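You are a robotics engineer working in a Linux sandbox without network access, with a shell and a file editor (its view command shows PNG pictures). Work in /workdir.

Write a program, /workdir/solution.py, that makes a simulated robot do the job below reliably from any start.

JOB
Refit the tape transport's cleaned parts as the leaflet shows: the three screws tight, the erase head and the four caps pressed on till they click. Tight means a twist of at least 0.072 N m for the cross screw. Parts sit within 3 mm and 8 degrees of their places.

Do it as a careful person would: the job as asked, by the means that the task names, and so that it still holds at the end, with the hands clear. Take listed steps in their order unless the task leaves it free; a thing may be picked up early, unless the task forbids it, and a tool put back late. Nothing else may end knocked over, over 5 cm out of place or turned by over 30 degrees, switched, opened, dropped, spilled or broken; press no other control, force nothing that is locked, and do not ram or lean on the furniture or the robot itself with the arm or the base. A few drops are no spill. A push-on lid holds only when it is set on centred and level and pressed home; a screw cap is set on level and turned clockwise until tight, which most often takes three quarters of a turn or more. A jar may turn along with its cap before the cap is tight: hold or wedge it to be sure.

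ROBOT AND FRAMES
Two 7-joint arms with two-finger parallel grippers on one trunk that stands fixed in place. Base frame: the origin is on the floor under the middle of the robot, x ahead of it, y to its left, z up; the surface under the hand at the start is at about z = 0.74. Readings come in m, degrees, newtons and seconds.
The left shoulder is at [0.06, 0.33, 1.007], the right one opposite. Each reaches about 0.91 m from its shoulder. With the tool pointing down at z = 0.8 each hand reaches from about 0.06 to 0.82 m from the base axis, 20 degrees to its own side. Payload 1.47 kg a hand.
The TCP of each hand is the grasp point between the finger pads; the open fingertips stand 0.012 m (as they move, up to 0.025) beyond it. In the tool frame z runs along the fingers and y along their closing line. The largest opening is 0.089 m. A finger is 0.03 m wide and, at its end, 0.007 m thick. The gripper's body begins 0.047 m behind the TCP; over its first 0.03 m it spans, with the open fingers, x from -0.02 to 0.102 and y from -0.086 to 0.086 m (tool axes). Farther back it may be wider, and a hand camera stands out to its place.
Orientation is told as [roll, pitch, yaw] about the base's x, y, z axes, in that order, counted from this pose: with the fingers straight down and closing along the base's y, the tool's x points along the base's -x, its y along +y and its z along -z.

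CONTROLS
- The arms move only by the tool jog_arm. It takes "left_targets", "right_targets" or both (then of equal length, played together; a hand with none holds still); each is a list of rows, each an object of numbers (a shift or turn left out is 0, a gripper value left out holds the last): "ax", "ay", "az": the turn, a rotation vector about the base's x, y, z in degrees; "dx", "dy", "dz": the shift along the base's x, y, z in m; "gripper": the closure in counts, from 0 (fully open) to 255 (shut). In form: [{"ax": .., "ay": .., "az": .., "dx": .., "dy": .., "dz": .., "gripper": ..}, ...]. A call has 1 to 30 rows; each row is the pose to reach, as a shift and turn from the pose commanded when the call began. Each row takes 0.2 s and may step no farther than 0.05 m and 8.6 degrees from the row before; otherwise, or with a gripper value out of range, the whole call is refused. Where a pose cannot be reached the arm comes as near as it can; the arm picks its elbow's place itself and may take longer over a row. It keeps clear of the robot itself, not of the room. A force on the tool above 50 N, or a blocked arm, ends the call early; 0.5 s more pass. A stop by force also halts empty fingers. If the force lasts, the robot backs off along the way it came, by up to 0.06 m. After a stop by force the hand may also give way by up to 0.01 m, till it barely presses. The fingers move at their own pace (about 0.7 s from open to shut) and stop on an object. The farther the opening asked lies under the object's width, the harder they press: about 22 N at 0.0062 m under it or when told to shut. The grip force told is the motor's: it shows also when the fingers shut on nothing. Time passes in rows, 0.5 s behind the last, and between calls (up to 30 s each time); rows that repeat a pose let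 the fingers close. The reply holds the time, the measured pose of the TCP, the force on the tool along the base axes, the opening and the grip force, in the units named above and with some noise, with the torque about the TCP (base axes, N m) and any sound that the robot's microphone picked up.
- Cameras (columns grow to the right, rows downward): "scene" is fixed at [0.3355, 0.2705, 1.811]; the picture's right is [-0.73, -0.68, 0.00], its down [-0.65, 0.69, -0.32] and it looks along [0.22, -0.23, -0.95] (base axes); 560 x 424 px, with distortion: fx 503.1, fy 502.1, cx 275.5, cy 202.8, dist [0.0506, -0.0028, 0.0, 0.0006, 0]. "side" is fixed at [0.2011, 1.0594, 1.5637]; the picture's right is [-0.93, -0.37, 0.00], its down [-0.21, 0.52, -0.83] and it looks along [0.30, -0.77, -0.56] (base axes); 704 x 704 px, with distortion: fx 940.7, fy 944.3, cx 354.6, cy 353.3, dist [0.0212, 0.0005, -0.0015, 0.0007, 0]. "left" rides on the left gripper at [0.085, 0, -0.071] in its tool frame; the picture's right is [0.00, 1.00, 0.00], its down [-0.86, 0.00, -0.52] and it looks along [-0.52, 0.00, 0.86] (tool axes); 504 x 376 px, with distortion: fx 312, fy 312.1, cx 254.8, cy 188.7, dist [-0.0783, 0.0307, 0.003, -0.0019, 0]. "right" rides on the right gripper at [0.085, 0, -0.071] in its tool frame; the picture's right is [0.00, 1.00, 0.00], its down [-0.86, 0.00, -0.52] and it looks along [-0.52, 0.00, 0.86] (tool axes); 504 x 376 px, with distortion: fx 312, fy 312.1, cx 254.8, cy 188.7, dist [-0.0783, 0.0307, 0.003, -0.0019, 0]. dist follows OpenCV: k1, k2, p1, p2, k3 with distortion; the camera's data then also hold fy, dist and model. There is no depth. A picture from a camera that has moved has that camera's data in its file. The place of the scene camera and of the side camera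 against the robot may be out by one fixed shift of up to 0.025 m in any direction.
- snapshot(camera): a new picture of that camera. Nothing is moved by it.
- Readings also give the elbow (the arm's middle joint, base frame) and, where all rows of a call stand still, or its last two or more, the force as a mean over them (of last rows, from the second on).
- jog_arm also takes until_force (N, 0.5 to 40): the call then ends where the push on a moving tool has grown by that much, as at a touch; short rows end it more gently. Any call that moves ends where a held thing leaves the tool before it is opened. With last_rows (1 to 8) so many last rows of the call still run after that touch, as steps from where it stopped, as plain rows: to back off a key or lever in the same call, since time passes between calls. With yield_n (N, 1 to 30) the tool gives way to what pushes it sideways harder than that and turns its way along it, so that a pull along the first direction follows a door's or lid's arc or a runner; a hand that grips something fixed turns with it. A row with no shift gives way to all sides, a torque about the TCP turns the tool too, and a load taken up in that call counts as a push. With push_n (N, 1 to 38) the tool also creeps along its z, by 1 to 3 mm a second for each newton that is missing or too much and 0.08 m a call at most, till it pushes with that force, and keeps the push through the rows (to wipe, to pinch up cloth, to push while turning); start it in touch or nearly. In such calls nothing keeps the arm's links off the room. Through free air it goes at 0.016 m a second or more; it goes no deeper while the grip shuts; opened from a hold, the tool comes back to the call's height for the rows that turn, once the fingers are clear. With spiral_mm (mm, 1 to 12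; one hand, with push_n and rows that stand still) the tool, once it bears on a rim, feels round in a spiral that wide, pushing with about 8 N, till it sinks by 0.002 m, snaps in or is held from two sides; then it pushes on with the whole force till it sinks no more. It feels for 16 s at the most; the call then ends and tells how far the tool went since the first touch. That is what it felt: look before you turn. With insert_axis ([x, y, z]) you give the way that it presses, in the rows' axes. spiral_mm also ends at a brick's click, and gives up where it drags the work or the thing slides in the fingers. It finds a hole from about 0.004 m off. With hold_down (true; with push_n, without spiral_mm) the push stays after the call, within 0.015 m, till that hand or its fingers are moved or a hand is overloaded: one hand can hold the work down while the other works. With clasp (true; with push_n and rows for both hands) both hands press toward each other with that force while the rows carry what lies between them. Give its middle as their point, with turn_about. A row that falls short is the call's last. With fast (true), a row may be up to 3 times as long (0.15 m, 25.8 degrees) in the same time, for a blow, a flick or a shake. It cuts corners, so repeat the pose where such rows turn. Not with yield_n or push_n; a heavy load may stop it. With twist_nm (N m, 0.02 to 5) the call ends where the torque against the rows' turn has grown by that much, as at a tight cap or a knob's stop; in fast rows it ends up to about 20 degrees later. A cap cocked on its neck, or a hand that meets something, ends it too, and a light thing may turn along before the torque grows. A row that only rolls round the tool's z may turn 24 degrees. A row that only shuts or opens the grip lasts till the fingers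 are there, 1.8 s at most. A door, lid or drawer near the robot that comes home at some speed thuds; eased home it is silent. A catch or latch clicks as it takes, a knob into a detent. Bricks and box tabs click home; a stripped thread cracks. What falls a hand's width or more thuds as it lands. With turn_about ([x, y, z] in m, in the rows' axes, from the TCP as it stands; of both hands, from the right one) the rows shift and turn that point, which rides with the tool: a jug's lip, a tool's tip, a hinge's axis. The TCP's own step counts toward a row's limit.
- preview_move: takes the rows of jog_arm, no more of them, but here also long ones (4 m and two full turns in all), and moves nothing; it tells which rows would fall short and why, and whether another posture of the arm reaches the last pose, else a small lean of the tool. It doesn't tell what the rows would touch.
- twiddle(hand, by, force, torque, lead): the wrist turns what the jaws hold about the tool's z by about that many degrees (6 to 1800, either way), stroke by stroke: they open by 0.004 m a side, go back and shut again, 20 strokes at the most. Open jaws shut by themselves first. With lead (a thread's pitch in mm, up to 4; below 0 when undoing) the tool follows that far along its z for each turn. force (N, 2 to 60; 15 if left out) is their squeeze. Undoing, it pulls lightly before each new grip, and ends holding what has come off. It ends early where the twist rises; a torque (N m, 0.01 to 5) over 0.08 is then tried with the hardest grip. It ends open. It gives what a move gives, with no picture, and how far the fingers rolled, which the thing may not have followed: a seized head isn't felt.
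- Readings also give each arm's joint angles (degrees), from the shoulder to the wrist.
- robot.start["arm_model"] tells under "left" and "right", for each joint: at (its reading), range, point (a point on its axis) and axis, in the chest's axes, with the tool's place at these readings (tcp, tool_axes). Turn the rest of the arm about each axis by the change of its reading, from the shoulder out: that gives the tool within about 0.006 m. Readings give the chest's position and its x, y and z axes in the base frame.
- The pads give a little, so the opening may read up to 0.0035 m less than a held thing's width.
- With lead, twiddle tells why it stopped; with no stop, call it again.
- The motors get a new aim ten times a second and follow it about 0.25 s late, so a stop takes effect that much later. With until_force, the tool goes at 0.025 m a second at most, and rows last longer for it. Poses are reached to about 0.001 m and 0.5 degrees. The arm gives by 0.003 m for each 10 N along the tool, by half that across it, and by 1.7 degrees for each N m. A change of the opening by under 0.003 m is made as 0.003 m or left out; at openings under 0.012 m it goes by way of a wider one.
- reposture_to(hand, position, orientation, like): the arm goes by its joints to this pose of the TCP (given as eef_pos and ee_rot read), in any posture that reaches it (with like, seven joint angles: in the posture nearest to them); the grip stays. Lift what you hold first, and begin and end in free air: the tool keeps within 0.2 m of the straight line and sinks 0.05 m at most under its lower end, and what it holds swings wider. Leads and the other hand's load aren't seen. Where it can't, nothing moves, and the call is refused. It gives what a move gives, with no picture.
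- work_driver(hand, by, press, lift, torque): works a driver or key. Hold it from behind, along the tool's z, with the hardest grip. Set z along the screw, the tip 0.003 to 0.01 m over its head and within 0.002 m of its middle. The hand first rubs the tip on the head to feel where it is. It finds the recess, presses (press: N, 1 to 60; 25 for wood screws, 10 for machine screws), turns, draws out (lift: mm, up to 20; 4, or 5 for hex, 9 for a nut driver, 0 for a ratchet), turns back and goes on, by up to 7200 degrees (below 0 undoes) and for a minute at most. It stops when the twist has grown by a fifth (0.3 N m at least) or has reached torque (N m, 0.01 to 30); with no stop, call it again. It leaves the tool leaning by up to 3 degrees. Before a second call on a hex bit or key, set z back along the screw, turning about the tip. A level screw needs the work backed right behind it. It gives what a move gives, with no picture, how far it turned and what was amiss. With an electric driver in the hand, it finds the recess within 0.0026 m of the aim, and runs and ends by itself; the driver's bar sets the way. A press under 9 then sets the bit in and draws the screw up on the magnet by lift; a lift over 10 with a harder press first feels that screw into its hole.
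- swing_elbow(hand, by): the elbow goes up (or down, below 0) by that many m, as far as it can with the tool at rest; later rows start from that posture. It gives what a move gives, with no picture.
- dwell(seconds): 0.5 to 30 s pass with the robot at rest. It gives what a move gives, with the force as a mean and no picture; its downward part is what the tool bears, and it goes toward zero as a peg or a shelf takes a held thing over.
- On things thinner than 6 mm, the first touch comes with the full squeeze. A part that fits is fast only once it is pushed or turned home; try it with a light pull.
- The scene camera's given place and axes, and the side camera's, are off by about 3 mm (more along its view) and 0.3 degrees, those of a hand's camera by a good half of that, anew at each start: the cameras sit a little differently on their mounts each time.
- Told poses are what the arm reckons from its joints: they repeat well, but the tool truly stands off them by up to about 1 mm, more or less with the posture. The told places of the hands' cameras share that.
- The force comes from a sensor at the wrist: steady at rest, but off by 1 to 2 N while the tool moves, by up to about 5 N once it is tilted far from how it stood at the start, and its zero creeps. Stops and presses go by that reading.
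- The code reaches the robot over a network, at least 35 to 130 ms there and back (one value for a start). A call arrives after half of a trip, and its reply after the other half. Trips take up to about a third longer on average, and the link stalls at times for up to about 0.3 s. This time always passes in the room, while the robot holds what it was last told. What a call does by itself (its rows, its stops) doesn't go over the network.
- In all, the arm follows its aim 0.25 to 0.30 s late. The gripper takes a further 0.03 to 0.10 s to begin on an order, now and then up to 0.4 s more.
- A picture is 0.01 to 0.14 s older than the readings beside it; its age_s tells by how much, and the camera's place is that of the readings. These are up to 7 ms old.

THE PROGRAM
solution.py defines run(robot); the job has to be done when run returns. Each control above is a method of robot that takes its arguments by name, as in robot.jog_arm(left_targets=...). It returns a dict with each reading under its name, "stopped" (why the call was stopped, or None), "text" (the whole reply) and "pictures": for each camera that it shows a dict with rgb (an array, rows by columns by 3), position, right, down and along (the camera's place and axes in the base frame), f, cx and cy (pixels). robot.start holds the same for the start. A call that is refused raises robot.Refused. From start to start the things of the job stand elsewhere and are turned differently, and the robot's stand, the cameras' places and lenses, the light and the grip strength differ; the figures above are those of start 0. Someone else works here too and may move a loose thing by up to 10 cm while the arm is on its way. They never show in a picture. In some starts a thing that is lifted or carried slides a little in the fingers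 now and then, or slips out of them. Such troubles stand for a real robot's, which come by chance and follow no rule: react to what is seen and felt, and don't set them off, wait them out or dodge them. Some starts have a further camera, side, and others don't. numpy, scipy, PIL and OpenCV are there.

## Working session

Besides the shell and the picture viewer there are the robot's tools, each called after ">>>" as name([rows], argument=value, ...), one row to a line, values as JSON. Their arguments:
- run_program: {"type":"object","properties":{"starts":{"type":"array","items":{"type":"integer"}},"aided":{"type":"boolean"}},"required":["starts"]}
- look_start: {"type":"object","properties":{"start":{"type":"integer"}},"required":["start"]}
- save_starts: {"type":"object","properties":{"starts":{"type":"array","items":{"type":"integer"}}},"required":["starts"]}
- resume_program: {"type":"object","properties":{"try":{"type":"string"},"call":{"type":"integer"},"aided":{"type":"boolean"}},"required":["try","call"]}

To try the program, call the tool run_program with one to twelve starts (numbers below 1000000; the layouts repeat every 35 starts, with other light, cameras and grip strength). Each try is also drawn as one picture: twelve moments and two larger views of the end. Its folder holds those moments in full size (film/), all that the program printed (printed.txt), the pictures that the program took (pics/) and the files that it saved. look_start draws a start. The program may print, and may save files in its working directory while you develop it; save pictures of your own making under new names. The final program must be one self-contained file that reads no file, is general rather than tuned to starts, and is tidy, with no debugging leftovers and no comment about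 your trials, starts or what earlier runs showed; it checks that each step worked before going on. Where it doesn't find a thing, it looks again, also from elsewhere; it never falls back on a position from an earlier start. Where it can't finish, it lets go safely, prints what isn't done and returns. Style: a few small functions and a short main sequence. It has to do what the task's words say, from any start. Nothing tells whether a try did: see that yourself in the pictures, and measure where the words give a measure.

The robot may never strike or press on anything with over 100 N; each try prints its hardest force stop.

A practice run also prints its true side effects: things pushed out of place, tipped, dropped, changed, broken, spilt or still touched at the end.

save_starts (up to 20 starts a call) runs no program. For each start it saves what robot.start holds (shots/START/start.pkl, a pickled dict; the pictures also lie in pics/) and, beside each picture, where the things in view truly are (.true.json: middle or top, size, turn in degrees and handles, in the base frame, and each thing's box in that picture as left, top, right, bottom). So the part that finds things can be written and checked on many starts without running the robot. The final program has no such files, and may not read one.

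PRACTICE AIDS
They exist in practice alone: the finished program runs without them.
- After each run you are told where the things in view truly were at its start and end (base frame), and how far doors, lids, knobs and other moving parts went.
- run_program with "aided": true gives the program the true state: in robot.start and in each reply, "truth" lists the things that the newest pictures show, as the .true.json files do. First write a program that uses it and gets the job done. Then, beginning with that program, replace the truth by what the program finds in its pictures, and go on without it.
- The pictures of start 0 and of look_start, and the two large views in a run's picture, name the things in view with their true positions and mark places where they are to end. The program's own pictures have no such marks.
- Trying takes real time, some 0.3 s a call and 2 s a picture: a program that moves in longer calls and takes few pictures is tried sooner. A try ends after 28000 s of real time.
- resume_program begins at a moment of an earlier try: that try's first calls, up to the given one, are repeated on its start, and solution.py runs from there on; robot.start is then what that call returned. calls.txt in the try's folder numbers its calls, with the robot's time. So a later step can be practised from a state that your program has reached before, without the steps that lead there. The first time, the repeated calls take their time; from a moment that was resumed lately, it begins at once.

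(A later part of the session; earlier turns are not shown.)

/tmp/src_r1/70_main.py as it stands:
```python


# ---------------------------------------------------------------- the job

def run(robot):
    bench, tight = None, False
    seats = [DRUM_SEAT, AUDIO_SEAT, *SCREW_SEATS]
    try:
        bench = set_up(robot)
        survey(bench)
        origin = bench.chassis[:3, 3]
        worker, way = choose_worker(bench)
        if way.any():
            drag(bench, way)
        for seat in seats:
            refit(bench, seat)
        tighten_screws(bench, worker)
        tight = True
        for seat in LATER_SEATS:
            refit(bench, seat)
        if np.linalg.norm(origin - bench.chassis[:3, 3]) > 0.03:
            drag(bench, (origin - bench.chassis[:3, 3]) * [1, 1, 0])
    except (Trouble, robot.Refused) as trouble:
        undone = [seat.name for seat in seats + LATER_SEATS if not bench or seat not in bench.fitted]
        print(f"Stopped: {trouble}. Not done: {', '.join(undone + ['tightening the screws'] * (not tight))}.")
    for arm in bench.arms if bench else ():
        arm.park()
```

```bash
cd /workdir && cat src/60_driver.py src/70_main.py; cat dev/trace.py; cat dev/round2.py; cat mk.sh; cat tools/variants.py
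```

```text
# ---------------------------------------------------------------- the screwdriver

RAILS = at(-90.7, -380.3, 6.6) @ turn(Z, 90.25) @ turn(Y, 86.9)
DRIVING_REACH, TIGHT = 0.673, 0.12


def across_handle(station):
    """The driver in a hand that holds it from the side, so many mm from its tip."""
    return at(station, 0, 15) @ turn(Y, -90)


def end_meeting(sign):
    """A handover between a hand that holds the driver from the side and one behind it: tool poses and holds by arm."""
    beside, behind = at(480, 30 * sign, 970) @ turn(X, -30 * sign) @ facing(90 * sign), at(0, 0, 178) @ DOWN @ turn(Z, 90 * sign)
    return {sign: (beside, across_handle(125)), -sign: (beside @ across_handle(125) @ inverse(behind), behind)}


def side_meeting():
    """A handover between two hands that face each other across the handle."""
    right = at(450, 0, 970) @ turn(X, 90) @ facing(0)
    return {-1: (right, across_handle(170)), 1: (right @ at(45, 0, 30) @ turn(X, 180), across_handle(125))}


def meetings_for(worker):
    """The handovers that take the driver from the right hand, which lifts it, into a hold from behind."""
    return [end_meeting(-1)] if worker.sign > 0 else [side_meeting(), end_meeting(1)]


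def sight_driver(arm, view, lengthwise=2.0):
    """How the driver sits in the hand, as its blade shows; its place along the blade is known to so many mm."""
    guess, view = arm.pose @ arm.held.pose, copy.copy(view)
    view.screens = view.screens + [(HANDLE, guess @ at(0, 0, 2))]
    lever = apply(guess, BLADE.middle) - arm.pose[:3, 3]
    slack = leeway((0.5, 0.5, lengthwise), 0, guess) + leeway(0, (0.5, 2, 0.5), arm.pose, lever)
    guesses = [arm.pose @ turn(Y, pitch) @ arm.held.pose for pitch in (0, -1.5, 1.5, -3, 3)]
    pose, agreement = best_fit(BLADE, guesses, [view], slack, (4, 3, 2, 1.5, 1, 1))
    if agreement.mean() < 0.2:
        raise Trouble("the screwdriver does not sit in the fingers as it was taken")
    return inverse(arm.pose) @ pose


def hand_over(bench, meeting):
    giver = next(arm for arm in bench.arms if arm.held)
    taker, (station, hold), (target, new_hold) = giver.other, meeting[giver.sign], meeting[-giver.sign]
    giver.travel(station @ hold @ inverse(giver.held.pose))
    target = giver.pose @ sight_driver(giver, giver.look()) @ inverse(station @ hold) @ target
    taker.travel(target @ at(0, 0, -70), 0.05)
    try:
        if taker.touch(target, 5, 0.005):
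            raise Trouble("the hand met the screwdriver too early")
        take(taker, Thing(SCREWDRIVER, new_hold), 0.0315, "screwdriver")
        giver.held = None
        giver.grip(0.05)
    finally:
        free = giver if taker.held else taker
        free.go(free.aim @ at(0, 0, -70))
        free.park()


def stow_driver(bench, passed):
    """Passes the driver back the way it came and lays it between its rails."""
    while passed:
        hand_over(bench, passed[-1])
        passed.pop()
    arm, home = bench.arms[1], bench.mat @ RAILS
    arm.travel(raised(home @ inverse(arm.held.pose), 60))
    arm.held.pose = sight_driver(arm, arm.look())
    lay_down(arm, home)


def over_screw(arm, head, tip, roll=-140):
    """The tool's pose with the driver's tip on a screw's head, leaning no more than the arm's reach asks."""
    outward = unit((head - arm.shoulder) * [1, 1, 0])
    for lean in range(15):
        tool = shift(head) @ turn(np.cross(outward, Z), lean) @ facing(arm.bearing(head)) @ turn(Z, roll) @ shift(-tip)
        if np.isfinite(arm.effort(raised(tool, 16), 1)):
            return tool
    raise Trouble("a screw is out of reach")


def roll(arm, degrees, step, **options):
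    """Rolls the tool about its own axis; gives how far it got, and whether the twist stopped it."""
    before, axis, count = arm.pose, arm.aim[:3, 2], int(np.ceil(abs(degrees) / step))
    rows = [row_of(np.r_[0, 0, 0, axis * np.radians(degrees) * (i + 1) / count]) for i in range(count)]
    stopped = arm.call("jog_arm", **{f"{arm.side}_targets": rows}, **options)
    arm.aim = arm.pose if stopped or options else arm.aim @ turn(Z, degrees)
    return (swing(before[:3, 0], arm.pose[:3, 0], axis) + 20) % 360 - 20, bool(stopped)


def gauge(arm):
    """Measures how far the driver's tip stands out, by a light touch on the plate of the chassis."""
    spot, tip = apply(arm.bench.chassis, at(22, 28, 0.2)[:3, 3]), arm.held.pose[:3, 3]
    above, tool = over_screw(arm, spot + 0.06 * Z, tip), over_screw(arm, spot, tip)
    arm.travel(above)
    arm.move(between(arm.aim, raised(tool, 18), 0.02))
    if not arm.touch(raised(tool, -15), 3, 0.002):
        raise Trouble("the screwdriver's tip meets nothing")
    arm.held.pose = shift(Z * (apply(arm.pose, tip) - spot)[2]) @ arm.held.pose
    arm.move(between(arm.aim, above, 0.02))


def stroke(arm, head, tip, degrees, step, push):
    """Sets the driver into a screw, turns it clockwise and comes back; gives what roll() gives, and the tip's depth."""
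    tool = over_screw(arm, head, tip)
    arm.align(tool @ at(0, 0, -2.5), tip, 0.0009)
    arm.touch(tool @ at(0, 0, 9), 4)
    log("touch", (head - apply(arm.pose, tip)) / MM)  # dev
    turned, stopped = roll(arm, degrees, step, push_n=push, twist_nm=TIGHT)
    depth = (head - apply(arm.pose, tip))[2]
    log("end", (head - apply(arm.pose, tip)) / MM)  # dev
    arm.move([arm.aim @ at(0, 0, -8)])
    roll(arm, -turned, 24)
    return turned, stopped, depth


def tighten(arm, seat):
    """Drives a screw that stands in its hole till the twist shows that it is tight."""
    bench, total = arm.bench, 0
    head, tip = apply(bench.home(seat), 0.0193 * Z), arm.held.pose[:3, 3]
    arm.travel(over_screw(arm, head + 0.032 * Z, tip))
    arm.go(raised(over_screw(arm, head, tip), 20))
    view = arm.look()
    arm.held.pose = sight_driver(arm, view, 0.1)
    sight_chassis(bench, [view], [(DRIVER, arm.pose @ arm.held.pose)])
    head, tip = apply(bench.chassis @ seat.pose, 0.0193 * Z), arm.held.pose[:3, 3]
    for _ in range(8):
        turned, stopped, depth = stroke(arm, head - Z * min(total / 360, 4) * 0.0007, tip, *((270, 24, 7) if total < 1000 else (180, 9, 11)))
        total += turned
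        if stopped and total > 900:
            break
    finish(arm, head - 0.0029 * Z, tip, seat)
    arm.go(over_screw(arm, head + 0.032 * Z, tip))


def finish(arm, head, tip, seat):
    stroke(arm, head, tip, 90, 6, 11)
    arm.go(over_screw(arm, head + 0.005 * Z, tip, 0))
    try:
        arm.call("work_driver", hand=arm.side, by=200, press=10, lift=4, torque=0.13)
    except arm.robot.Refused as refusal:
        log("REFUSED", refusal)
        arm.call("dwell", seconds=0.5)
    log("end", (head - apply(arm.pose, tip)) / MM, {k: v for k, v in arm.reply.items() if k not in arm.robot.start})
    arm.aim = arm.pose
    lift(arm, 12)
    arm.travel(over_screw(arm, head + 0.032 * Z, tip))


def tighten_screws(bench, worker):
    """Fetches the driver, tightens the screws and puts it back."""
    slack, last = [seat for seat in SCREW_SEATS if seat in bench.fitted], None
    for _ in range(4):
        passed, meetings, right = [], meetings_for(worker), bench.arms[1]
        try:
            driver, hold = locate(bench, SCREWDRIVER), meetings[0][-1][1]
            pick(driver, right, driver.pose @ inverse(hold), Thing(SCREWDRIVER, hold), 0.0315, 0.044)
            if slack:
                for meeting in meetings:
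                    hand_over(bench, meeting)
                    passed.append(meeting)
                gauge(worker)
            while slack:
                tighten(worker, slack[0])
                slack.pop(0)
            return stow_driver(bench, passed)
        except Trouble as trouble:
            last = trouble
            back_off(bench)
            if any(arm.held for arm in bench.arms):
                stow_driver(bench, passed)
            survey(bench)
    raise Trouble(last)


# ---------------------------------------------------------------- moving the chassis

def in_the_way(bench, points, shifts, margins):
    """For each shift of the chassis, which points it would come nearer to than their margins."""
    places = apply(inverse(bench.chassis), points - shifts[:, None, None] * np.linspace(0, 1, 12)[:, None, None])
    gaps = (abs(places[..., :2]) - [0.12, 0.085]).max(-1)
    return gaps.min(1) < np.minimum(margins, gaps[:, 0] - MM)


def crowded_parts(bench, shifts):
    middles = np.reshape([apply(part.pose, part.shape.middle) for part in bench.loose], (-1, 3))
    return in_the_way(bench, middles, shifts, [min(part.shape.radius, 0.03) + 0.015 for part in bench.loose])


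def choose_worker(bench):
    """The arm that is to drive the screws, and the shift of the chassis that brings them into its reach."""
    holes = apply(bench.chassis, [seat.pose[:3, 3] for seat in SCREW_SEATS])
    shifts = np.array([[x, y, 0] for x in range(-150, 1, 5) for y in range(-150, 151, 5)]) * MM
    lengths = np.linalg.norm(shifts, axis=1)
    spans = np.array([np.linalg.norm((holes + shifts[:, None] - arm.shoulder)[..., :2], axis=2).max(1) for arm in bench.arms])
    cost = (lengths > 0) + lengths / 0.03 + (np.maximum(spans - DRIVING_REACH, 0) / 0.015) ** 2
    cost += 50 * in_the_way(bench, apply(bench.mat, HOLDERS.corners[::5]), shifts, 0.015).any(1)
    cost += crowded_parts(bench, shifts) @ [6 if part.kind is THRUST_WASHER else 1.5 for part in bench.loose]
    side, best = cheapest(cost + [[0], [0.3]], "screws")
    return bench.arms[side], shifts[best]


def clear_way(bench, way):
    """Sets aside the parts that a shift of the chassis would push."""
    taken = [(CHASSIS, shift(share * way) @ bench.chassis) for share in (0.5, 1)]
    for _ in range(8):
        part = next(itertools.compress(bench.loose, crowded_parts(bench, way[None])[0]), None)
        if part is None:
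            return
        set_aside(bench, part, taken)
    raise Trouble("parts keep lying in the way of the chassis")


def drag(bench, way):
    """Slides the chassis over the mat by its drum."""
    for _ in range(3):
        goal, spot = bench.chassis[:3, 3] + way, apply(bench.chassis, at(-20, 42, 2.5)[:3, 3])
        clear_way(bench, way)
        sight_chassis(bench, close_look(bench, spot))
        tools = nose_down(apply(bench.chassis, at(-20, 42, 2.5)[:3, 3]), 0.0575)
        cost = Room(bench).strain(tools, 0.07) + [arm.effort(at_least(shift(way) @ tools, 0.865), 1) for arm in bench.arms]
        side, best = cheapest(cost + abs(tools[:, :3, 0] @ unit(way)), "chassis")
        arm, tool = bench.arms[side], tools[best]
        arm.travel(raised(tool, 40), 0.07)
        arm.touch(tool, 5, 0.004)
        take(arm, None, 0.0575, "drum")
        arm.touch(shift(way + 0.006 * unit(way)) @ tool, 38, 0.004)
        bench.chassis = shift((arm.pose - tool)[:3, 3] * [1, 1, 0]) @ bench.chassis
        arm.grip(0.07)
        lift(arm, 40)
        survey(bench)
        way = (goal - bench.chassis[:3, 3]) * [1, 1, 0]
        if np.linalg.norm(way) < 0.012:
            return
    raise Trouble("the chassis does not slide")


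def bring_into_reach(bench):
    """Slides the chassis to where an arm can drive its screws, if need be; gives that arm."""
    worker, way = choose_worker(bench)
    if np.linalg.norm(way) > 0.008:
        drag(bench, way)
    return worker


def put_back(bench, origin):
    way = (origin - bench.chassis[:3, 3]) * [1, 1, 0]
    if np.linalg.norm(way) > 0.04:
        drag(bench, way)


# ---------------------------------------------------------------- the job

def steps_of(bench):
    """The job in the leaflet's order, as (name, action)."""
    def fitting(*seats):
        return [(seat.name, functools.partial(refit, bench, seat)) for seat in seats]

    origin = bench.chassis[:3, 3]
    return [("bringing the chassis into reach", lambda: bring_into_reach(bench)),
            *fitting(DRUM_SEAT, AUDIO_SEAT, *SCREW_SEATS),
            ("tightening the screws", lambda: tighten_screws(bench, bring_into_reach(bench))),
            *fitting(*LATER_SEATS),
            ("putting the chassis back", lambda: put_back(bench, origin))]


def run(robot):
    bench, steps = None, [("the whole job", None)]
    try:
        bench = set_up(robot)
        survey(bench)
        steps = steps_of(bench)
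        while steps:
            steps[0][1]()
            steps.pop(0)
    except (Trouble, robot.Refused) as trouble:
        print(f"Stopped, as {trouble}. Not done: {', '.join(name for name, _ in steps)}.")
    for action in (lambda: recover(bench), *(arm.park for arm in bench.arms)) if bench else ():
        with contextlib.suppress(Trouble, robot.Refused):
            action()


# ================================================================ development tracing
import builtins, pickle, time, traceback, sys, warnings
warnings.simplefilter("ignore", UserWarning)
np.set_printoptions(suppress=True, linewidth=200, precision=4)
DEV = dict(n=0, depth=0, t=0, calls=0, t0=time.time(), fits=[], quiet=0)


def log(*a):
    with open("log.txt", "a") as f:
        builtins.print(f"{DEV['t']:7.1f} #{DEV['calls']:<4d}" + " " * DEV["depth"], *a, file=f)


def pp(p):
    return (p[:3, 3] * 1e3).round(1).tolist() + Rotation.from_matrix(p[:3, :3]).as_euler("xyz", degrees=True).round(1).tolist()


def dd(a, b):
    d = difference(a, b)
    return (d[:3] * 1e3).round(1).tolist() + np.degrees(d[3:]).round(1).tolist()


NAMES = {id(v): k for k, v in list(globals().items()) if isinstance(v, Shape)}
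NAMES.update({id(k.shape): k.name for k in LOOSE_KINDS})


def brief(x):
    if isinstance(x, (Seat, Kind)):
        return x.name
    if isinstance(x, Arm):
        return x.side[0].upper()
    if isinstance(x, Thing):
        return f"<{x.kind.name} {pp(x.pose)} {np.round(getattr(x, 'note', ()), 2).tolist()}>"
    if isinstance(x, np.ndarray):
        return str(pp(x)) if x.shape == (4, 4) else str((x * 1e3).round(1).tolist()) if x.size < 7 else "arr"
    if isinstance(x, (tuple, list)):
        return "(" + ", ".join(brief(v) for v in x[:6]) + ")"
    if isinstance(x, (float, np.floating)):
        return f"{x:.4g}"
    return str(x) if isinstance(x, (int, str, bool, np.bool_)) or x is None else "."


def traced(name, owner=None, show=True):
    inner = getattr(owner, name) if owner else globals()[name]

    def outer(*a, **k):
        log(name, *[brief(x) for x in a] if show else [], *[f"{n}={brief(v)}" for n, v in k.items()])
        DEV["depth"] += 1
        c0 = time.process_time()
        try:
            out = inner(*a, **k)
            cpu = time.process_time() - c0
            if out is not None or cpu > 20:
                log("->", brief(out), f"cpu {cpu:.0f}" * (cpu > 3))
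            return out
        except Exception as e:
            if not getattr(e, "told", 0):
                log("!!", type(e).__name__, e, "" if isinstance(e, Trouble) else traceback.format_exc(limit=-4))
                e.told = 1
            raise
        finally:
            DEV["depth"] -= 1
    setattr(owner, name, outer) if owner else globals().__setitem__(name, outer)


def _call(self, control, _inner=Arm.call, **k):
    out = _inner(self, control, **k)
    DEV["t"] = self.reply["t"]
    DEV["calls"] += 1
    text = " | ".join(l for l in self.reply["text"].split("\n") if not l.startswith(("left_", "right_", "t:", "chest", "left joints", "right joints")))
    text = text.replace("the force on the tool changed by as much as was asked; the commanded pose now lies on the row's line, as far along as the tool got", "FORCE")
    opts = {n: v for n, v in k.items() if not n.endswith("targets") and n not in ("hand", "position", "orientation", "like")}
    rows = k.get(self.side + "_targets", [])
    if text or opts or out or (rows and "gripper" in rows[0] and len(rows) == 2) or abs(self.read("contact_force")).max() > 6:
        log(f". {self.side[0].upper()} {control[:4]} {len(rows)} {opts} {(self.read('eef_pos') * 1e3).round(1).tolist()} F{self.read('contact_force').tolist()} T{self.read('wrist_torque').tolist()} w{self.width * 1e3:.1f}/{self.read('finger_force')}", text[:400])
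    with open("moves.txt", "a") as f:
        builtins.print(DEV["t"], DEV["calls"], self.side[0], control, len(rows), pp(self.pose), self.read("joint angles").tolist(), self.read("contact_force").tolist(), self.width, round(time.time() - DEV["t0"]), file=f)
    return out


def _look(self, _inner=Arm.look):
    snapshot, got = self.robot.snapshot, {}

    class Spy:
        def snapshot(_, **k):
            got.update(snapshot(**k))
            return got
    robot, self.robot = self.robot, Spy()
    try:
        view = _inner(self)
    finally:
        self.robot = robot
    DEV["calls"] += 1
    view.n = DEV["n"]
    DEV["n"] += 1
    d = {k: v for k, v in self.reply.items() if k != "pictures"}
    d.update(pictures=got["pictures"], tool=self.pose, width=self.width, side=self.side, mount=self.mount, held=self.held and (self.held.kind.name, self.held.pose))
    if self.bench:
        b = self.bench
        d["bench"] = dict(mat=b.mat, chassis=b.chassis, loose=[(t.kind.name, t.pose) for t in b.loose], fitted=[(s.name, t.pose) for s, t in b.fitted.items()])
    pickle.dump(d, open(f"snap_{view.n:03d}_{self.side[0]}.pkl", "wb"))
    return view


def _best_fit(shape, guesses, views, *a, _inner=best_fit, **k):
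    pose, agreement = _inner(shape, guesses, views, *a, **k)
    if not DEV["quiet"]:
        log(f"fit {NAMES.get(id(shape))} v{[getattr(v, 'n', -1) for v in views]} moved {dd(guesses[0], pose)} agree {agreement.mean():.2f} n{len(agreement)}")
        with open("fits.pkl", "ab") as f:
            pickle.dump((NAMES.get(id(shape)), [getattr(v, "n", -1) for v in views], guesses[0], pose), f)
    return pose, agreement


def _recognise(*a, _inner=recognise):
    DEV["quiet"] += 1
    try:
        return _inner(*a)
    finally:
        DEV["quiet"] -= 1


def _take_stock(bench, views, _inner=take_stock):
    c0 = time.process_time()
    _inner(bench, views)
    log("stock v", views[0].n, "chassis", pp(bench.chassis), "missing", [k.name for k in LOOSE_KINDS for _ in range(bench.missing(k))], f"cpu {time.process_time() - c0:.0f}")


def _run(robot, _inner=run):
    try:
        _inner(robot)
    except Exception:
        log("CRASH", traceback.format_exc(limit=-5))
        builtins.print("CRASH")
    log("end; real", round(time.time() - DEV["t0"]), "cpu", round(time.process_time()))


Arm.call, Arm.look, best_fit, recognise, take_stock, run = _call, _look, _best_fit, _recognise, _take_stock, _run
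for _name in "feel_in push_home misfit make_room survey inspect locate plan pick clear_way lay_down insert press sight_seat recover refit hand_over stow_driver gauge tighten stroke finish tighten_screws choose_worker drag sight_driver".split():
    if _name in globals():
        traced(_name)


# ================================================================ development variants
BUDGET, ATTEMPTS = 33 * 60, 2
VARIANTS = VARIANT_TABLE


class TimeUp(Exception):
    pass


def _budget(self, control, _inner=Arm.call, **k):
    if time.time() - DEV["t0"] > BUDGET:
        raise TimeUp()
    return _inner(self, control, **k)


Arm.call = _budget
_feel_in, SPIRAL = feel_in, []


def feel_in(arm, tool, seat):
    if not SPIRAL:
        return _feel_in(arm, tool, seat)
    foot = arm.held.pose[:3, 3]
    goal = tool if seat.clicks or seat.kind is CROSS_SCREW else shift(0.0017 * unit(np.r_[arm.bench.chance.normal(size=2), 0])) @ tool
    arm.align(raised(goal, seat.entry + 2.5), foot)
    mouth = raised(goal, seat.entry - 4)
    arm.jog(between(arm.aim, mouth, MM) + between(mouth, raised(goal, seat.drop - seat.force / 2), 2 * MM), until_force=seat.force)
    error = apply(arm.pose, foot) - apply(tool, foot)
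    log("probe", error)
    limit = seat.entry - (3 if seat.clicks else min(seat.entry / 2, 6))
    if error[2] / MM < limit:
        return
    arm.jog([arm.aim] * 3, push_n=8 if seat.kind is CROSS_SCREW else 10, spiral_mm=3, insert_axis=[0, 0, -1])
    arm.aim = arm.pose
    error = apply(arm.pose, foot) - apply(tool, foot)
    log("spiral", error)
    if error[2] / MM >= limit:
        _feel_in(arm, tool, seat)
    elif not seat.clicks:
        arm.touch(raised(arm.aim, -error[2] / MM + seat.drop - 3), seat.force, 0.002)


def run(robot):
    variant = VARIANTS.get(tuple(robot.start["left_eef_pos"]), "a")
    log("variant", variant)
    SPIRAL.extend("s" * ("s" in variant))
    bench = set_up(robot)
    log("mounts", [dd(CAMERA, arm.mount) for arm in bench.arms], "mat", pp(bench.mat))
    survey(bench)
    origin, named = bench.chassis[:3, 3], {seat.name: seat for seat in LATER_SEATS}
    fitting = lambda *seats: [functools.partial(refit, bench, named.get(seat, seat)) for seat in seats]
    steps = [lambda: bring_into_reach(bench)]
    if "d" in variant:
        steps += fitting(DRUM_SEAT, SCREW_SEATS[1]) + [lambda: tighten_screws(bench, bring_into_reach(bench))] + fitting(*LATER_SEATS)
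    if "a" in variant:
        steps += fitting(*LATER_SEATS)
    if "b" in variant:
        steps += fitting("pinch roller", "idler wheel", "idler cap", "pinch cap", "erase head", "supply washer", "supply reel", "supply cap",
                         "left guide", "middle guide", "right guide", "take-up washer", "take-up reel", "take-up cap")
    if "c" in variant:
        steps += fitting(DRUM_SEAT, AUDIO_SEAT, *SCREW_SEATS, "erase head", "take-up washer", "take-up reel", "take-up cap", "pinch roller", "pinch cap")
    steps += [lambda: put_back(bench, origin)]
    try:
        for step in steps:
            try:
                step()
            except (Trouble, robot.Refused, KeyError) as trouble:
                log("STEP FAILED", repr(trouble))
                print("failed:", trouble)
        for arm in bench.arms:
            arm.park()
    except TimeUp:
        print("time up")
# sh mk.sh dev [extra files] | sh mk.sh final
if [ "$1" = final ]; then cat src/*.py | grep -v '# dev$' > solution.py
else shift; cat src/*.py "$@" dev/trace.py > ${OUT:-solution.py}; fi
"""python tools/variants.py dev/roundN.py driver:1,2,3 other:4 -> /tmp/variant.py"""
import sys,pickle
T={tuple(pickle.load(open(f'/workdir/shots/{n}/start.pkl','rb'))['left_eef_pos']):a.split(':')[0] for a in sys.argv[2:] for n in a.split(':')[1].split(',')}
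open('/tmp/variant.py','w').write(open(sys.argv[1]).read().replace('VARIANT_TABLE',repr(T)))
```

```bash
cd /workdir && cat tools/lg.sh; grep -n "tighten_screws" runs/028_start12/log.txt | head; awk '/ tighten_screws/{f=1} f' runs/028_start12/log.txt | cut -c1-260 | head -110
```

```text
# sh tools/lg.sh run start from to [width]   (call numbers) compact log
awk -v a=$3 -v b=$4 '{n=substr($2,2)+0} $2 ~ /^#/ && n>=a && n<=b' runs/$1_start$2/log.txt | grep -vE 'w88.8/|locate|^ *[0-9.]+ #[0-9]+ +(pick|-> None)' | sed -E "s/^ *[0-9.]+ #//; s/ +/ /g; s/jog_ //; s/'until_force': /uf/; s/stopped in row [0-9]+ \((left|right) hand\): //; s/, /,/g; s/ T\[[^]]*\]//; s/-0\.0([],])/0\1/g; s/\.0([],])/\1/g" | awk '$0!=p; {p=$0}' | cut -c1-${5:-190}
74:  203.2 #122  tighten_screws . L
  203.2 #122  tighten_screws . L
  203.2 #122   locate . screwdriver
  203.2 #122    inspect . screwdriver [533.0, -288.2, 761.0]
  215.7 #129     . R jog_ 2 {} [522.8, -248.8, 813.8] F[-0.2, -0.2, 0.2] T[0.03, -0.05, 0.0] w88.8/0.0 
  216.8 #131     -> <screwdriver [533.0, -390.2, 755.4, 0.0, 86.9, 89.9] [0.39, 1.98, 1.0]> 
  216.8 #131    -> <screwdriver [533.0, -390.2, 755.4, 0.0, 86.9, 89.9] [0.39, 1.98, 1.0]> 
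  216.8 #131   pick <screwdriver [533.0, -390.2, 755.4, 0.0, 86.9, 89.9] [0.39, 1.98, 1.0]> R [533.2, -266.2, 777.2, 180.0, 3.1, -90.1] <screwdriver [125.0, 0.0, 15.0, 0.0, -90.0, 0.0] []> 0.0315 0.044
  224.5 #134    . R jog_ 10 {'until_force': 5} [532.7, -266.3, 780.9] F[-0.1, 0.0, 0.2] T[0.0, -0.03, 0.0] w44.0/0.1 
  226.3 #135    . R jog_ 6 {'until_force': 3} [532.7, -266.4, 776.5] F[-0.4, 0.3, 0.4] T[-0.04, -0.07, 0.0] w44.0/0.1 
  227.5 #136    . R jog_ 2 {} [533.1, -266.4, 777.6] F[-1.0, 0.3, 2.7] T[0.0, -0.05, 0.01] w30.8/28.4 
  228.9 #137   hand_over . .
  232.2 #140    sight_driver R .
  232.2 #140     fit BLADE v[28] moved [-0.4, 1.5, -2.6, 1.4, 0.1, -0.1] agree 0.66 n68
  232.2 #140     -> [124.7, 0.4, 17.4, -179.6, -88.6, 179.7] 
  239.8 #143    . L jog_ 16 {'until_force': 5} [479.8, 22.2, 984.1] F[0.1, -0.4, 0.2] T[0.08, -0.03, -0.02] w49.6/0.0 
  241.2 #144    . L jog_ 2 {} [480.1, 23.5, 983.2] F[0.4, 1.9, 0.0] T[0.17, 0.0, 0.02] w29.6/28.0 
  242.8 #145    . R jog_ 2 {} [479.5, -30.3, 968.9] F[-0.1, 1.0, 0.8] T[-0.18, -0.02, -0.01] w50.4/0.0 
  249.7 #148   gauge L
  259.6 #152    . L jog_ 18 {'until_force': 3} [536.1, 21.5, 960.1] F[-0.2, -0.5, 0.1] T[0.05, -0.05, 0.01] w29.6/28.0 stopped in row 11 (left hand): FORCE
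  260.8 #153   tighten L left drum screw
  264.3 #157    sight_driver L . 0.1
  264.3 #157     fit BLADE v[29] moved [-2.1, -0.7, 0.0, -0.2, 0.6, 0.0] agree 0.76 n88
  264.3 #157     -> [-0.3, -2.2, 180.9, -179.9, 0.7, -90.0] 
  264.3 #157    fit CHASSIS v[29] moved [-0.5, 1.8, -0.4, 0.0, 0.0, -0.1] agree 0.52 n1193
  264.3 #157    stroke L [521.4, -36.5, 813.9] [-0.3, -2.2, 180.9] 270 24 7
  267.9 #159     . L jog_ 13 {'until_force': 4} [523.5, -36.7, 993.3] F[0.9, -1.4, -0.1] T[-0.15, -0.08, 0.01] w29.6/27.4 stopped in row 8 (left hand): FORCE
  267.9 #159     touch [-0.1606  1.8385  1.4208]
  271.3 #160     . L jog_ 12 {'push_n': 7, 'twist_nm': 0.12} [522.9, -37.0, 991.5] F[-1.7, -0.4, 6.3] T[0.06, 0.31, 0.01] w29.6/28.0 
  271.3 #160     end [-1.4389  3.4208  3.215 ]
  275.1 #162     -> (270.3, False, 0.003215) 
  275.1 #162    stroke L [521.4, -36.5, 813.3] [-0.3, -2.2, 180.9] 270 24 7
  277.8 #164     . L jog_ 13 {'until_force': 4} [524.3, -34.4, 994.6] F[-0.4, -0.1, 0.4] T[0.0, -0.03, 0.01] w29.6/27.6 stopped in row 5 (left hand): FORCE
  277.8 #164     touch [-0.7452 -0.0557 -0.4114]
  281.2 #165     . L jog_ 12 {'push_n': 7, 'twist_nm': 0.12} [523.9, -36.6, 990.9] F[-1.1, -1.7, 4.6] T[-0.2, 0.15, 0.02] w29.6/27.0 
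  281.2 #165     end [-3.7113  2.7655  3.2895]
  285.1 #167     -> (270.5, False, 0.00329) 
  285.1 #167    stroke L [521.4, -36.5, 812.8] [-0.3, -2.2, 180.9] 270 24 7
  292.6 #173     . L jog_ 13 {'until_force': 4} [521.4, -35.0, 994.0] F[0.0, -0.3, 0.4] T[0.02, -0.01, 0.01] w29.6/27.7 stopped in row 5 (left hand): FORCE
  292.6 #173     touch [ 0.0639 -0.2313 -0.3171]
  295.9 #174     . L jog_ 12 {'push_n': 7, 'twist_nm': 0.12} [521.9, -37.3, 993.4] F[-0.7, -0.5, 7.1] T[-0.18, 0.08, 0.01] w29.6/27.7 
  295.9 #174     end [-2.0204  3.4015  0.2622]
  299.7 #176     -> (270.4, False, 0.0002622) 
  299.7 #176    stroke L [521.4, -36.5, 812.3] [-0.3, -2.2, 180.9] 270 24 7
  306.1 #181     . L jog_ 13 {'until_force': 4} [521.3, -36.0, 993.5] F[0.0, -0.2, 0.1] T[0.0, -0.03, 0.0] w29.6/27.6 stopped in row 5 (left hand): FORCE
  306.1 #181     touch [ 0.5406  0.5254 -0.3419]
  309.5 #182     . L jog_ 12 {'push_n': 7, 'twist_nm': 0.12} [521.6, -36.7, 992.9] F[-0.6, -1.4, 5.9] T[-0.17, 0.26, 0.01] w29.6/28.0 
  309.5 #182     end [-0.2885  2.1303  0.2511]
  313.5 #184     -> (270.4, False, 0.0002511) 
  313.5 #184    stroke L [521.4, -36.5, 811.8] [-0.3, -2.2, 180.9] 180 9 11
  323.5 #192     . L jog_ 13 {'until_force': 4} [522.3, -36.8, 993.0] F[0.1, -0.1, 0.2] T[0.06, -0.01, 0.01] w29.6/27.9 stopped in row 5 (left hand): FORCE
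  323.5 #192     touch [-0.5761  1.94   -0.372 ]
  328.1 #193     . L jog_ 20 {'push_n': 11, 'twist_nm': 0.12} [521.8, -37.3, 992.3] F[-2.0, 0.3, 11.6] T[-0.03, 0.37, -0.01] w29.6/27.6 
  328.1 #193     end [-0.9605  1.639   0.3331]
  331.2 #195     -> (179.9, False, 0.0003331) 
  331.2 #195    stroke L [521.4, -36.5, 811.4] [-0.3, -2.2, 180.9] 180 9 11
  332.4 #196     . L jog_ 3 {} [524.0, -35.4, 992.4] F[-1.3, 0.1, 6.3] T[-0.03, 0.24, 0.0] w29.6/28.3 
  333.6 #197     . L jog_ 3 {} [524.2, -35.2, 992.4] F[-1.5, -0.1, 6.2] T[-0.06, 0.25, 0.01] w29.6/27.2 
  334.8 #198     . L jog_ 3 {} [523.8, -34.2, 992.6] F[-1.0, -1.2, 6.1] T[-0.12, 0.2, 0.0] w29.6/28.3 
  336.0 #199     . L jog_ 3 {} [523.7, -33.9, 992.6] F[-1.1, -1.6, 6.2] T[-0.14, 0.11, 0.0] w29.6/27.8 
  337.2 #200     . L jog_ 3 {} [524.2, -32.1, 992.4] F[-0.6, -1.4, 6.5] T[-0.11, 0.1, 0.0] w29.6/27.9 
  338.7 #201     . L jog_ 13 {'until_force': 4} [525.3, -31.3, 991.8] F[-0.2, -0.3, -0.3] T[0.04, -0.04, 0.01] w29.6/28.1 stopped in row 5 (left hand): FORCE
  338.7 #201     touch [-1.6624 -1.8824  0.4411]
  343.7 #202     . L jog_ 20 {'push_n': 11, 'twist_nm': 0.12} [526.4, -31.6, 987.7] F[-0.1, 0.0, 9.8] T[0.12, -0.08, 0.04] w29.6/27.6 
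  343.7 #202     end [-8.4007 -5.9269  4.5518]
  346.7 #204     -> (180, False, 0.004552) 
  346.7 #204    stroke L [521.4, -36.5, 811.1] [-0.3, -2.2, 180.9] 180 9 11
  352.1 #208     . L jog_ 13 {'until_force': 4} [521.3, -36.7, 987.8] F[1.3, 0.3, -0.1] T[0.13, -0.34, 0.01] w29.6/27.6 stopped in row 6 (left hand): FORCE
  352.1 #208     touch [-1.1946  1.828   4.127 ]
  357.2 #209     . L jog_ 20 {'push_n': 11, 'twist_nm': 0.12} [522.6, -36.1, 987.5] F[1.8, 1.6, 9.4] T[0.27, -0.38, 0.05] w29.6/28.5 
  357.2 #209     end [-6.1263 -3.3763  4.3485]
  360.2 #211     -> (180, False, 0.004349) 
  360.2 #211    stroke L [521.4, -36.5, 811.1] [-0.3, -2.2, 180.9] 180 9 11
  367.7 #217     . L jog_ 13 {'until_force': 4} [519.2, -35.9, 987.6] F[-0.1, -0.3, 0.8] T[0.02, 0.01, 0.01] w29.6/27.8 stopped in row 5 (left hand): FORCE
  367.7 #217     touch [0.1165 0.2379 4.3253]
  373.9 #218     . L jog_ 20 {'push_n': 11, 'twist_nm': 0.12} [524.0, -34.9, 987.3] F[2.5, 1.5, 8.8] T[0.37, -0.61, 0.05] w29.6/27.6 
  373.9 #218     end [-5.7487 -2.282   4.6109]
  376.9 #220     -> (179.2, False, 0.004611) 
  376.9 #220    finish L [521.4, -36.5, 811.0] [-0.3, -2.2, 180.9] left drum screw
  376.9 #220     stroke L [521.4, -36.5, 811.0] [-0.3, -2.2, 180.9] 90 6 11
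  379.6 #222      . L jog_ 13 {'until_force': 4} [519.2, -37.1, 987.8] F[-0.1, -0.3, 0.6] T[0.04, -0.05, 0.01] w29.6/27.8 stopped in row 5 (left hand): FORCE
  379.6 #222      touch [-0.3196  0.395   4.0217]
  385.2 #223      . L jog_ 15 {'push_n': 11, 'twist_nm': 0.12} [520.8, -36.0, 987.4] F[-0.7, 1.3, 9.3] T[0.38, 0.01, 0.03] w29.6/27.9 
  385.2 #223      end [-0.0432  0.9168  4.4323]
  387.4 #225      -> (89.7, False, 0.004432) 
  447.1 #229     . L work 0 {'by': 200, 'press': 10, 'lift': 4, 'torque': 0.13} [525.4, -44.4, 987.7] F[-0.2, -0.2, -0.8] T[0.04, -0.04, 0.01] w29.6/27.8 turned: 199.0
  447.1 #229     end [ 5.1486 13.9037  3.8058] {'turned': 199.0}
  453.2 #233   stow_driver . (.)
  453.2 #233    hand_over . .
  459.2 #236     sight_driver L .
  459.2 #236      fit BLADE v[30] moved [1.0, -1.4, 2.0, -0.7, -0.2, 0.3] agree 0.47 n89
  459.2 #236      -> [0.7, 0.2, 181.1, 179.8, -0.0, -90.0] 
  467.9 #239     . R jog_ 15 {'until_force': 5} [480.5, -30.5, 971.9] F[-0.3, 1.5, 1.0] T[-0.26, -0.06, -0.04] w50.4/0.1 
  469.3 #240     . R jog_ 2 {} [482.5, -31.5, 972.2] F[3.2, 0.7, 1.1] T[-0.31, -0.06, -0.06] w30.0/27.7 
  470.5 #241     . L jog_ 2 {} [480.4, 26.3, 985.7] F[-0.3, -0.8, 0.1] T[0.09, -0.06, 0.03] w50.4/0.0 
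  480.8 #247    sight_driver R .
  480.8 #247     fit BLADE v[31] moved [2.3, 0.0, 2.5, -1.2, -0.2, 0.8] agree 0.48 n68
  480.8 #247     -> [124.8, -2.3, 12.5, 5.2, -88.8, -6.0] 
  480.8 #247    lay_down R [533.1, -389.7, 754.5, 0.0, 86.9, 90.2]
  486.7 #250     . R jog_ 10 {'until_force': 4} [532.9, -265.8, 776.4] F[-0.4, 0.5, 0.6] T[-0.08, -0.08, 0.0] w29.1/28.3 stopped in row 10 (right hand): FORCE
  487.9 #251     . R jog_ 2 {} [533.3, -266.0, 777.6] F[-0.3, 0.7, 3.2] T[-0.12, -0.11, 0.0] w34.0/0.1 
  489.1 #252  refit . erase head
  489.1 #252   locate . erase head
  489.1 #252    inspect . erase head [614.0, -165.4, 754.6]
  496.5 #258     -> <erase head [619.7, -150.2, 754.7, 90.0, -0.0, -19.9] [0.4, 2.1, 1.0]> 
  496.5 #258    -> <erase head [619.7, -150.2, 754.7, 90.0, -0.0, -19.9] [0.4, 2.1, 1.0]> 
  496.5 #258   plan . <erase head [619.7, -150.2, 754.7, 90.0, -0.0, -19.9] [0.4, 2.1, 1.0]> (erase head) 0
  496.5 #258    -> (R, [611.0, -174.4, 775.5, 180.0, -7.5, 70.1], <erase head [22.8, 0.0, 24.0, 97.5, -0.0, -90.0] []>, 0.0176, 0.0266, [444.3, -8.3, 746.8, 90.0, 0.0, -120.0]) cpu 11
  496.5 #258   pick <erase head [619.7, -150.2, 754.7, 90.0, -0.0, -19.9] [0.4, 2.1, 1.0]> R [611.0, -174.4, 775.5, 180.0, -7.5, 70.1] <erase head [22.8, 0.0, 24.0, 97.5, -0.0, -90.0] []> 0.0176 0.0266
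  519.0 #261    . R jog_ 10 {'until_force': 5} [611.1, -174.5, 778.8] F[-0.1, 0.6, 0.6] T[-0.08, -0.03, -0.02] w26.4/0.1 
  520.8 #262    . R jog_ 6 {'until_force': 3} [611.4, -174.1, 774.8] F[-0.3, 0.2, 3.0] T[-0.11, -0.04, -0.03] w26.4/0.1 
```

```bash
cd /workdir && awk '/ tighten_screws/{f=1} f' runs/028_start19/log.txt | cut -c1-240 | sed -n 1,90p
```

```text
  257.9 #142  tighten_screws . L
  257.9 #142   locate . screwdriver
  257.9 #142    inspect . screwdriver [533.8, -337.6, 761.0]
  268.9 #148     . R jog_ 2 {} [523.3, -297.6, 813.8] F[0.5, 0.1, -0.4] T[-0.03, 0.08, 0.0] w88.4/0.0 
  270.2 #150     -> <screwdriver [533.3, -440.0, 755.4, 0.0, 86.9, 89.9] [0.38, 2.0, 1.0]> 
  270.2 #150    -> <screwdriver [533.3, -440.0, 755.4, 0.0, 86.9, 89.9] [0.38, 2.0, 1.0]> 
  270.2 #150   pick <screwdriver [533.3, -440.0, 755.4, 0.0, 86.9, 89.9] [0.38, 2.0, 1.0]> R [533.7, -315.9, 777.2, 180.0, 3.1, -90.1] <screwdriver [125.0, 0.0, 15.0, 0.0, -90.0, 0.0] []> 0.0315 0.044
  278.1 #153    . R jog_ 10 {'until_force': 5} [533.3, -316.6, 780.8] F[0.2, 0.5, -0.5] T[-0.06, 0.03, 0.0] w44.0/0.0 
  280.0 #154    . R jog_ 6 {'until_force': 3} [533.7, -316.6, 776.8] F[0.4, 0.8, 1.2] T[-0.13, 0.07, 0.0] w44.0/0.1 
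  281.4 #155    . R jog_ 2 {} [535.0, -316.3, 778.0] F[1.4, 0.5, 3.5] T[-0.08, 0.0, 0.01] w30.8/27.6 
  282.8 #156   hand_over . .
  286.6 #159    sight_driver R .
  286.6 #159     fit BLADE v[30] moved [0.5, -0.4, -0.5, 0.1, -0.1, 0.1] agree 0.23 n68
  286.6 #159     -> [124.9, -0.5, 14.9, 153.7, -89.9, -153.8] 
  294.2 #162    . L jog_ 15 {'until_force': 5} [480.6, 23.2, 983.4] F[0.3, 0.8, 0.1] T[-0.09, 0.03, 0.07] w50.8/0.0 
  295.6 #163    . L jog_ 2 {} [480.7, 23.6, 982.2] F[0.5, 2.2, -0.2] T[-0.05, 0.05, 0.07] w29.6/28.0 
  297.1 #164    . R jog_ 2 {} [479.7, -30.5, 969.7] F[0.3, 0.0, 0.4] T[-0.04, 0.05, 0.0] w50.4/0.0 
  304.2 #167   gauge L
  314.2 #171    . L jog_ 18 {'until_force': 3} [567.1, -42.1, 960.6] F[-0.2, 0.5, 0.1] T[-0.11, -0.07, 0.01] w29.6/27.6 stopped in row 11 (left hand): FORCE
  315.6 #172   tighten L left drum screw
  319.3 #176    sight_driver L . 0.1
  319.3 #176     fit BLADE v[31] moved [-1.3, -8.6, 0.2, -2.7, 0.4, -0.0] agree 0.77 n78
  319.3 #176     -> [-8.2, -2.7, 181.1, -177.4, 0.8, -90.0] 
  319.3 #176    fit CHASSIS v[31] moved [0.3, 0.7, 0.0, 0.0, -0.0, 0.0] agree 0.52 n1777
  319.3 #176    stroke L [505.7, -48.4, 814.2] [-8.2, -2.7, 181.1] 270 24 7
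  323.5 #178     . L jog_ 13 {'until_force': 4} [506.7, -39.7, 992.1] F[-0.9, -0.5, 1.2] T[-0.28, 0.16, -0.01] w29.6/28.1 stopped in row 10 (left hand): FORCE
  323.5 #178     touch [1.1229 0.896  3.1909]
  327.4 #179     . L jog_ 12 {'push_n': 7, 'twist_nm': 0.12} [507.8, -42.1, 989.3] F[0.9, -3.0, 4.3] T[-0.65, -0.21, 0.04] w29.6/27.5 
  327.4 #179     end [-12.5636  -1.1529   5.8827]
  331.6 #181     -> (270.1, False, 0.005883) 
  331.6 #181    stroke L [505.7, -48.4, 813.7] [-8.2, -2.7, 181.1] 270 24 7
  342.9 #189     . L jog_ 13 {'until_force': 4} [504.1, -41.7, 987.0] F[0.0, 0.4, 0.4] T[-0.06, -0.05, 0.01] w29.6/27.9 stopped in row 11 (left hand): FORCE
  342.9 #189     touch [-0.8111 -0.7618  7.9197]
  346.4 #190     . L jog_ 12 {'push_n': 7, 'twist_nm': 0.12} [503.9, -42.8, 985.9] F[-1.3, 0.9, 6.9] T[0.09, 0.1, 0.04] w29.6/27.8 
  346.4 #190     end [-4.0745 -8.6816  9.0138]
  350.3 #192     -> (270.1, False, 0.009014) 
  350.3 #192    stroke L [505.7, -48.4, 813.2] [-8.2, -2.7, 181.1] 270 24 7
  353.3 #194     . L jog_ 13 {'until_force': 4} [506.9, -38.8, 993.1] F[-0.6, 1.1, 1.4] T[-0.02, 0.0, 0.01] w29.6/27.8 stopped in row 5 (left hand): FORCE
  353.3 #194     touch [ 1.7571 -1.1452  1.186 ]
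  356.6 #195     . L jog_ 12 {'push_n': 7, 'twist_nm': 0.12} [506.9, -42.1, 989.1] F[0.0, -2.1, 4.5] T[-0.64, -0.15, 0.04] w29.6/27.9 
  356.6 #195     end [-12.3101  -0.8872   4.9858]
  360.8 #197     -> (270.4, False, 0.004986) 
  360.8 #197    stroke L [505.7, -48.4, 812.6] [-8.2, -2.7, 181.1] 270 24 7
  372.0 #205     . L jog_ 13 {'until_force': 4} [503.6, -42.5, 986.7] F[0.2, 0.6, 0.3] T[-0.09, -0.05, 0.0] w29.6/28.0 stopped in row 9 (left hand): FORCE
  372.0 #205     touch [-0.8632 -0.7134  7.1838]
  376.5 #206     . L jog_ 12 {'push_n': 7, 'twist_nm': 0.12} [503.1, -42.7, 986.0] F[-1.4, 0.9, 7.1] T[0.03, 0.07, 0.04] w29.6/27.6 
  376.5 #206     end [-3.3134 -8.501   7.866 ]
  380.3 #208     -> (270.2, False, 0.007866) 
  380.3 #208    stroke L [505.7, -48.4, 812.1] [-8.2, -2.7, 181.1] 180 9 11
  391.5 #216     . L jog_ 13 {'until_force': 4} [508.1, -40.2, 986.1] F[-0.3, 0.2, 0.7] T[-0.1, -0.1, 0.02] w29.6/28.0 stopped in row 9 (left hand): FORCE
  391.5 #216     touch [-0.4609  0.4151  7.141 ]
  399.2 #217     . L jog_ 20 {'push_n': 11, 'twist_nm': 0.12} [506.5, -43.7, 985.5] F[-3.1, -1.2, 10.6] T[-0.48, 0.51, 0.01] w30.0/28.4 
  399.2 #217     end [ -0.6585 -10.4877   7.8674]
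  402.2 #219     -> (180, False, 0.007867) 
  402.2 #219    stroke L [505.7, -48.4, 811.8] [-8.2, -2.7, 181.1] 180 9 11
  410.2 #225     . L jog_ 13 {'until_force': 4} [509.6, -37.6, 985.5] F[-0.1, 0.3, 0.3] T[-0.07, -0.04, 0.02] w30.0/27.3 stopped in row 6 (left hand): FORCE
  410.2 #225     touch [-1.5916  0.795   7.2195]
  416.1 #226     . L jog_ 20 {'push_n': 11, 'twist_nm': 0.12} [512.0, -36.1, 985.6] F[1.0, 2.3, 10.5] T[0.17, -0.38, 0.04] w29.6/28.1 
  416.1 #226     end [-12.2325 -25.2715   6.9496]
  419.3 #228     -> (180.1, False, 0.00695) 
  419.3 #228    stroke L [505.7, -48.4, 811.4] [-8.2, -2.7, 181.1] 180 9 11
  422.1 #230     . L jog_ 13 {'until_force': 4} [503.7, -40.5, 985.3] F[-0.3, 0.8, 1.0] T[-0.07, 0.01, 0.01] w29.6/28.2 stopped in row 5 (left hand): FORCE
  422.1 #230     touch [ 0.7751 -1.1145  7.3269]
  427.5 #231     . L jog_ 20 {'push_n': 11, 'twist_nm': 0.12} [507.8, -41.6, 985.5] F[2.1, 0.8, 9.2] T[0.0, -0.46, 0.02] w29.6/28.3 
  427.5 #231     end [ -4.6785 -13.6868   7.1124]
  430.5 #233     -> (179.8, False, 0.007112) 
  430.5 #233    stroke L [505.7, -48.4, 811.4] [-8.2, -2.7, 181.1] 180 9 11
  433.6 #235     . L jog_ 13 {'until_force': 4} [503.2, -38.9, 985.2] F[-0.3, 0.6, 0.8] T[-0.07, 0.02, 0.01] w29.6/27.8 stopped in row 6 (left hand): FORCE
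  433.6 #235     touch [-0.2286  0.5613  7.2572]
  439.4 #236     . L jog_ 20 {'push_n': 11, 'twist_nm': 0.12} [506.6, -39.8, 985.3] F[2.5, 1.0, 10.2] T[-0.05, -0.48, 0.04] w29.6/28.3 
  439.4 #236     end [ -2.5625 -16.946    7.2622]
  442.5 #238     -> (179.6, False, 0.007262) 
  442.5 #238    finish L [505.7, -48.4, 811.3] [-8.2, -2.7, 181.1] left drum screw
  442.5 #238     stroke L [505.7, -48.4, 811.3] [-8.2, -2.7, 181.1] 90 6 11
  448.0 #242      . L jog_ 13 {'until_force': 4} [502.9, -39.1, 985.1] F[-0.1, 0.7, 0.8] T[-0.06, 0.03, 0.01] w29.6/28.3 stopped in row 6 (left hand): FORCE
  448.0 #242      touch [-0.0857 -0.2257  7.3071]
  452.5 #243      . L jog_ 15 {'push_n': 11, 'twist_nm': 0.12} [503.9, -39.6, 985.4] F[-1.2, 1.7, 11.1] T[0.18, 0.09, 0.05] w29.6/28.0 
  452.5 #243      end [10.6673 -6.301   7.0255]
  454.8 #245      -> (89.9, False, 0.007026) 
  495.6 #249     . L work 0 {'by': 200, 'press': 10, 'lift': 4, 'torque': 0.13} [510.7, -55.9, 988.3] F[0.2, 0.2, 0.6] T[-0.1, -0.03, 0.0] w29.6/27.8 turned: 198.0
  495.6 #249     end [-1.0766  4.1612  4.2878] {'turned': 198.0}
  495.6 #249     !! TimeUp  Traceback (most recent call last):
  File "solution.py", line 919, in move
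    stopped = self.jog(poses, opening)
  File "solution.py", line 908, in jog
    stopped = self.call("jog_arm", **{f"{self.side}_targets": rows}, **options)
  File "solution.py", line 1882, in _call
    out = _inner(self, control, **k)
  File "solution.py", line 1753, in _budget
    raise TimeUp()
```

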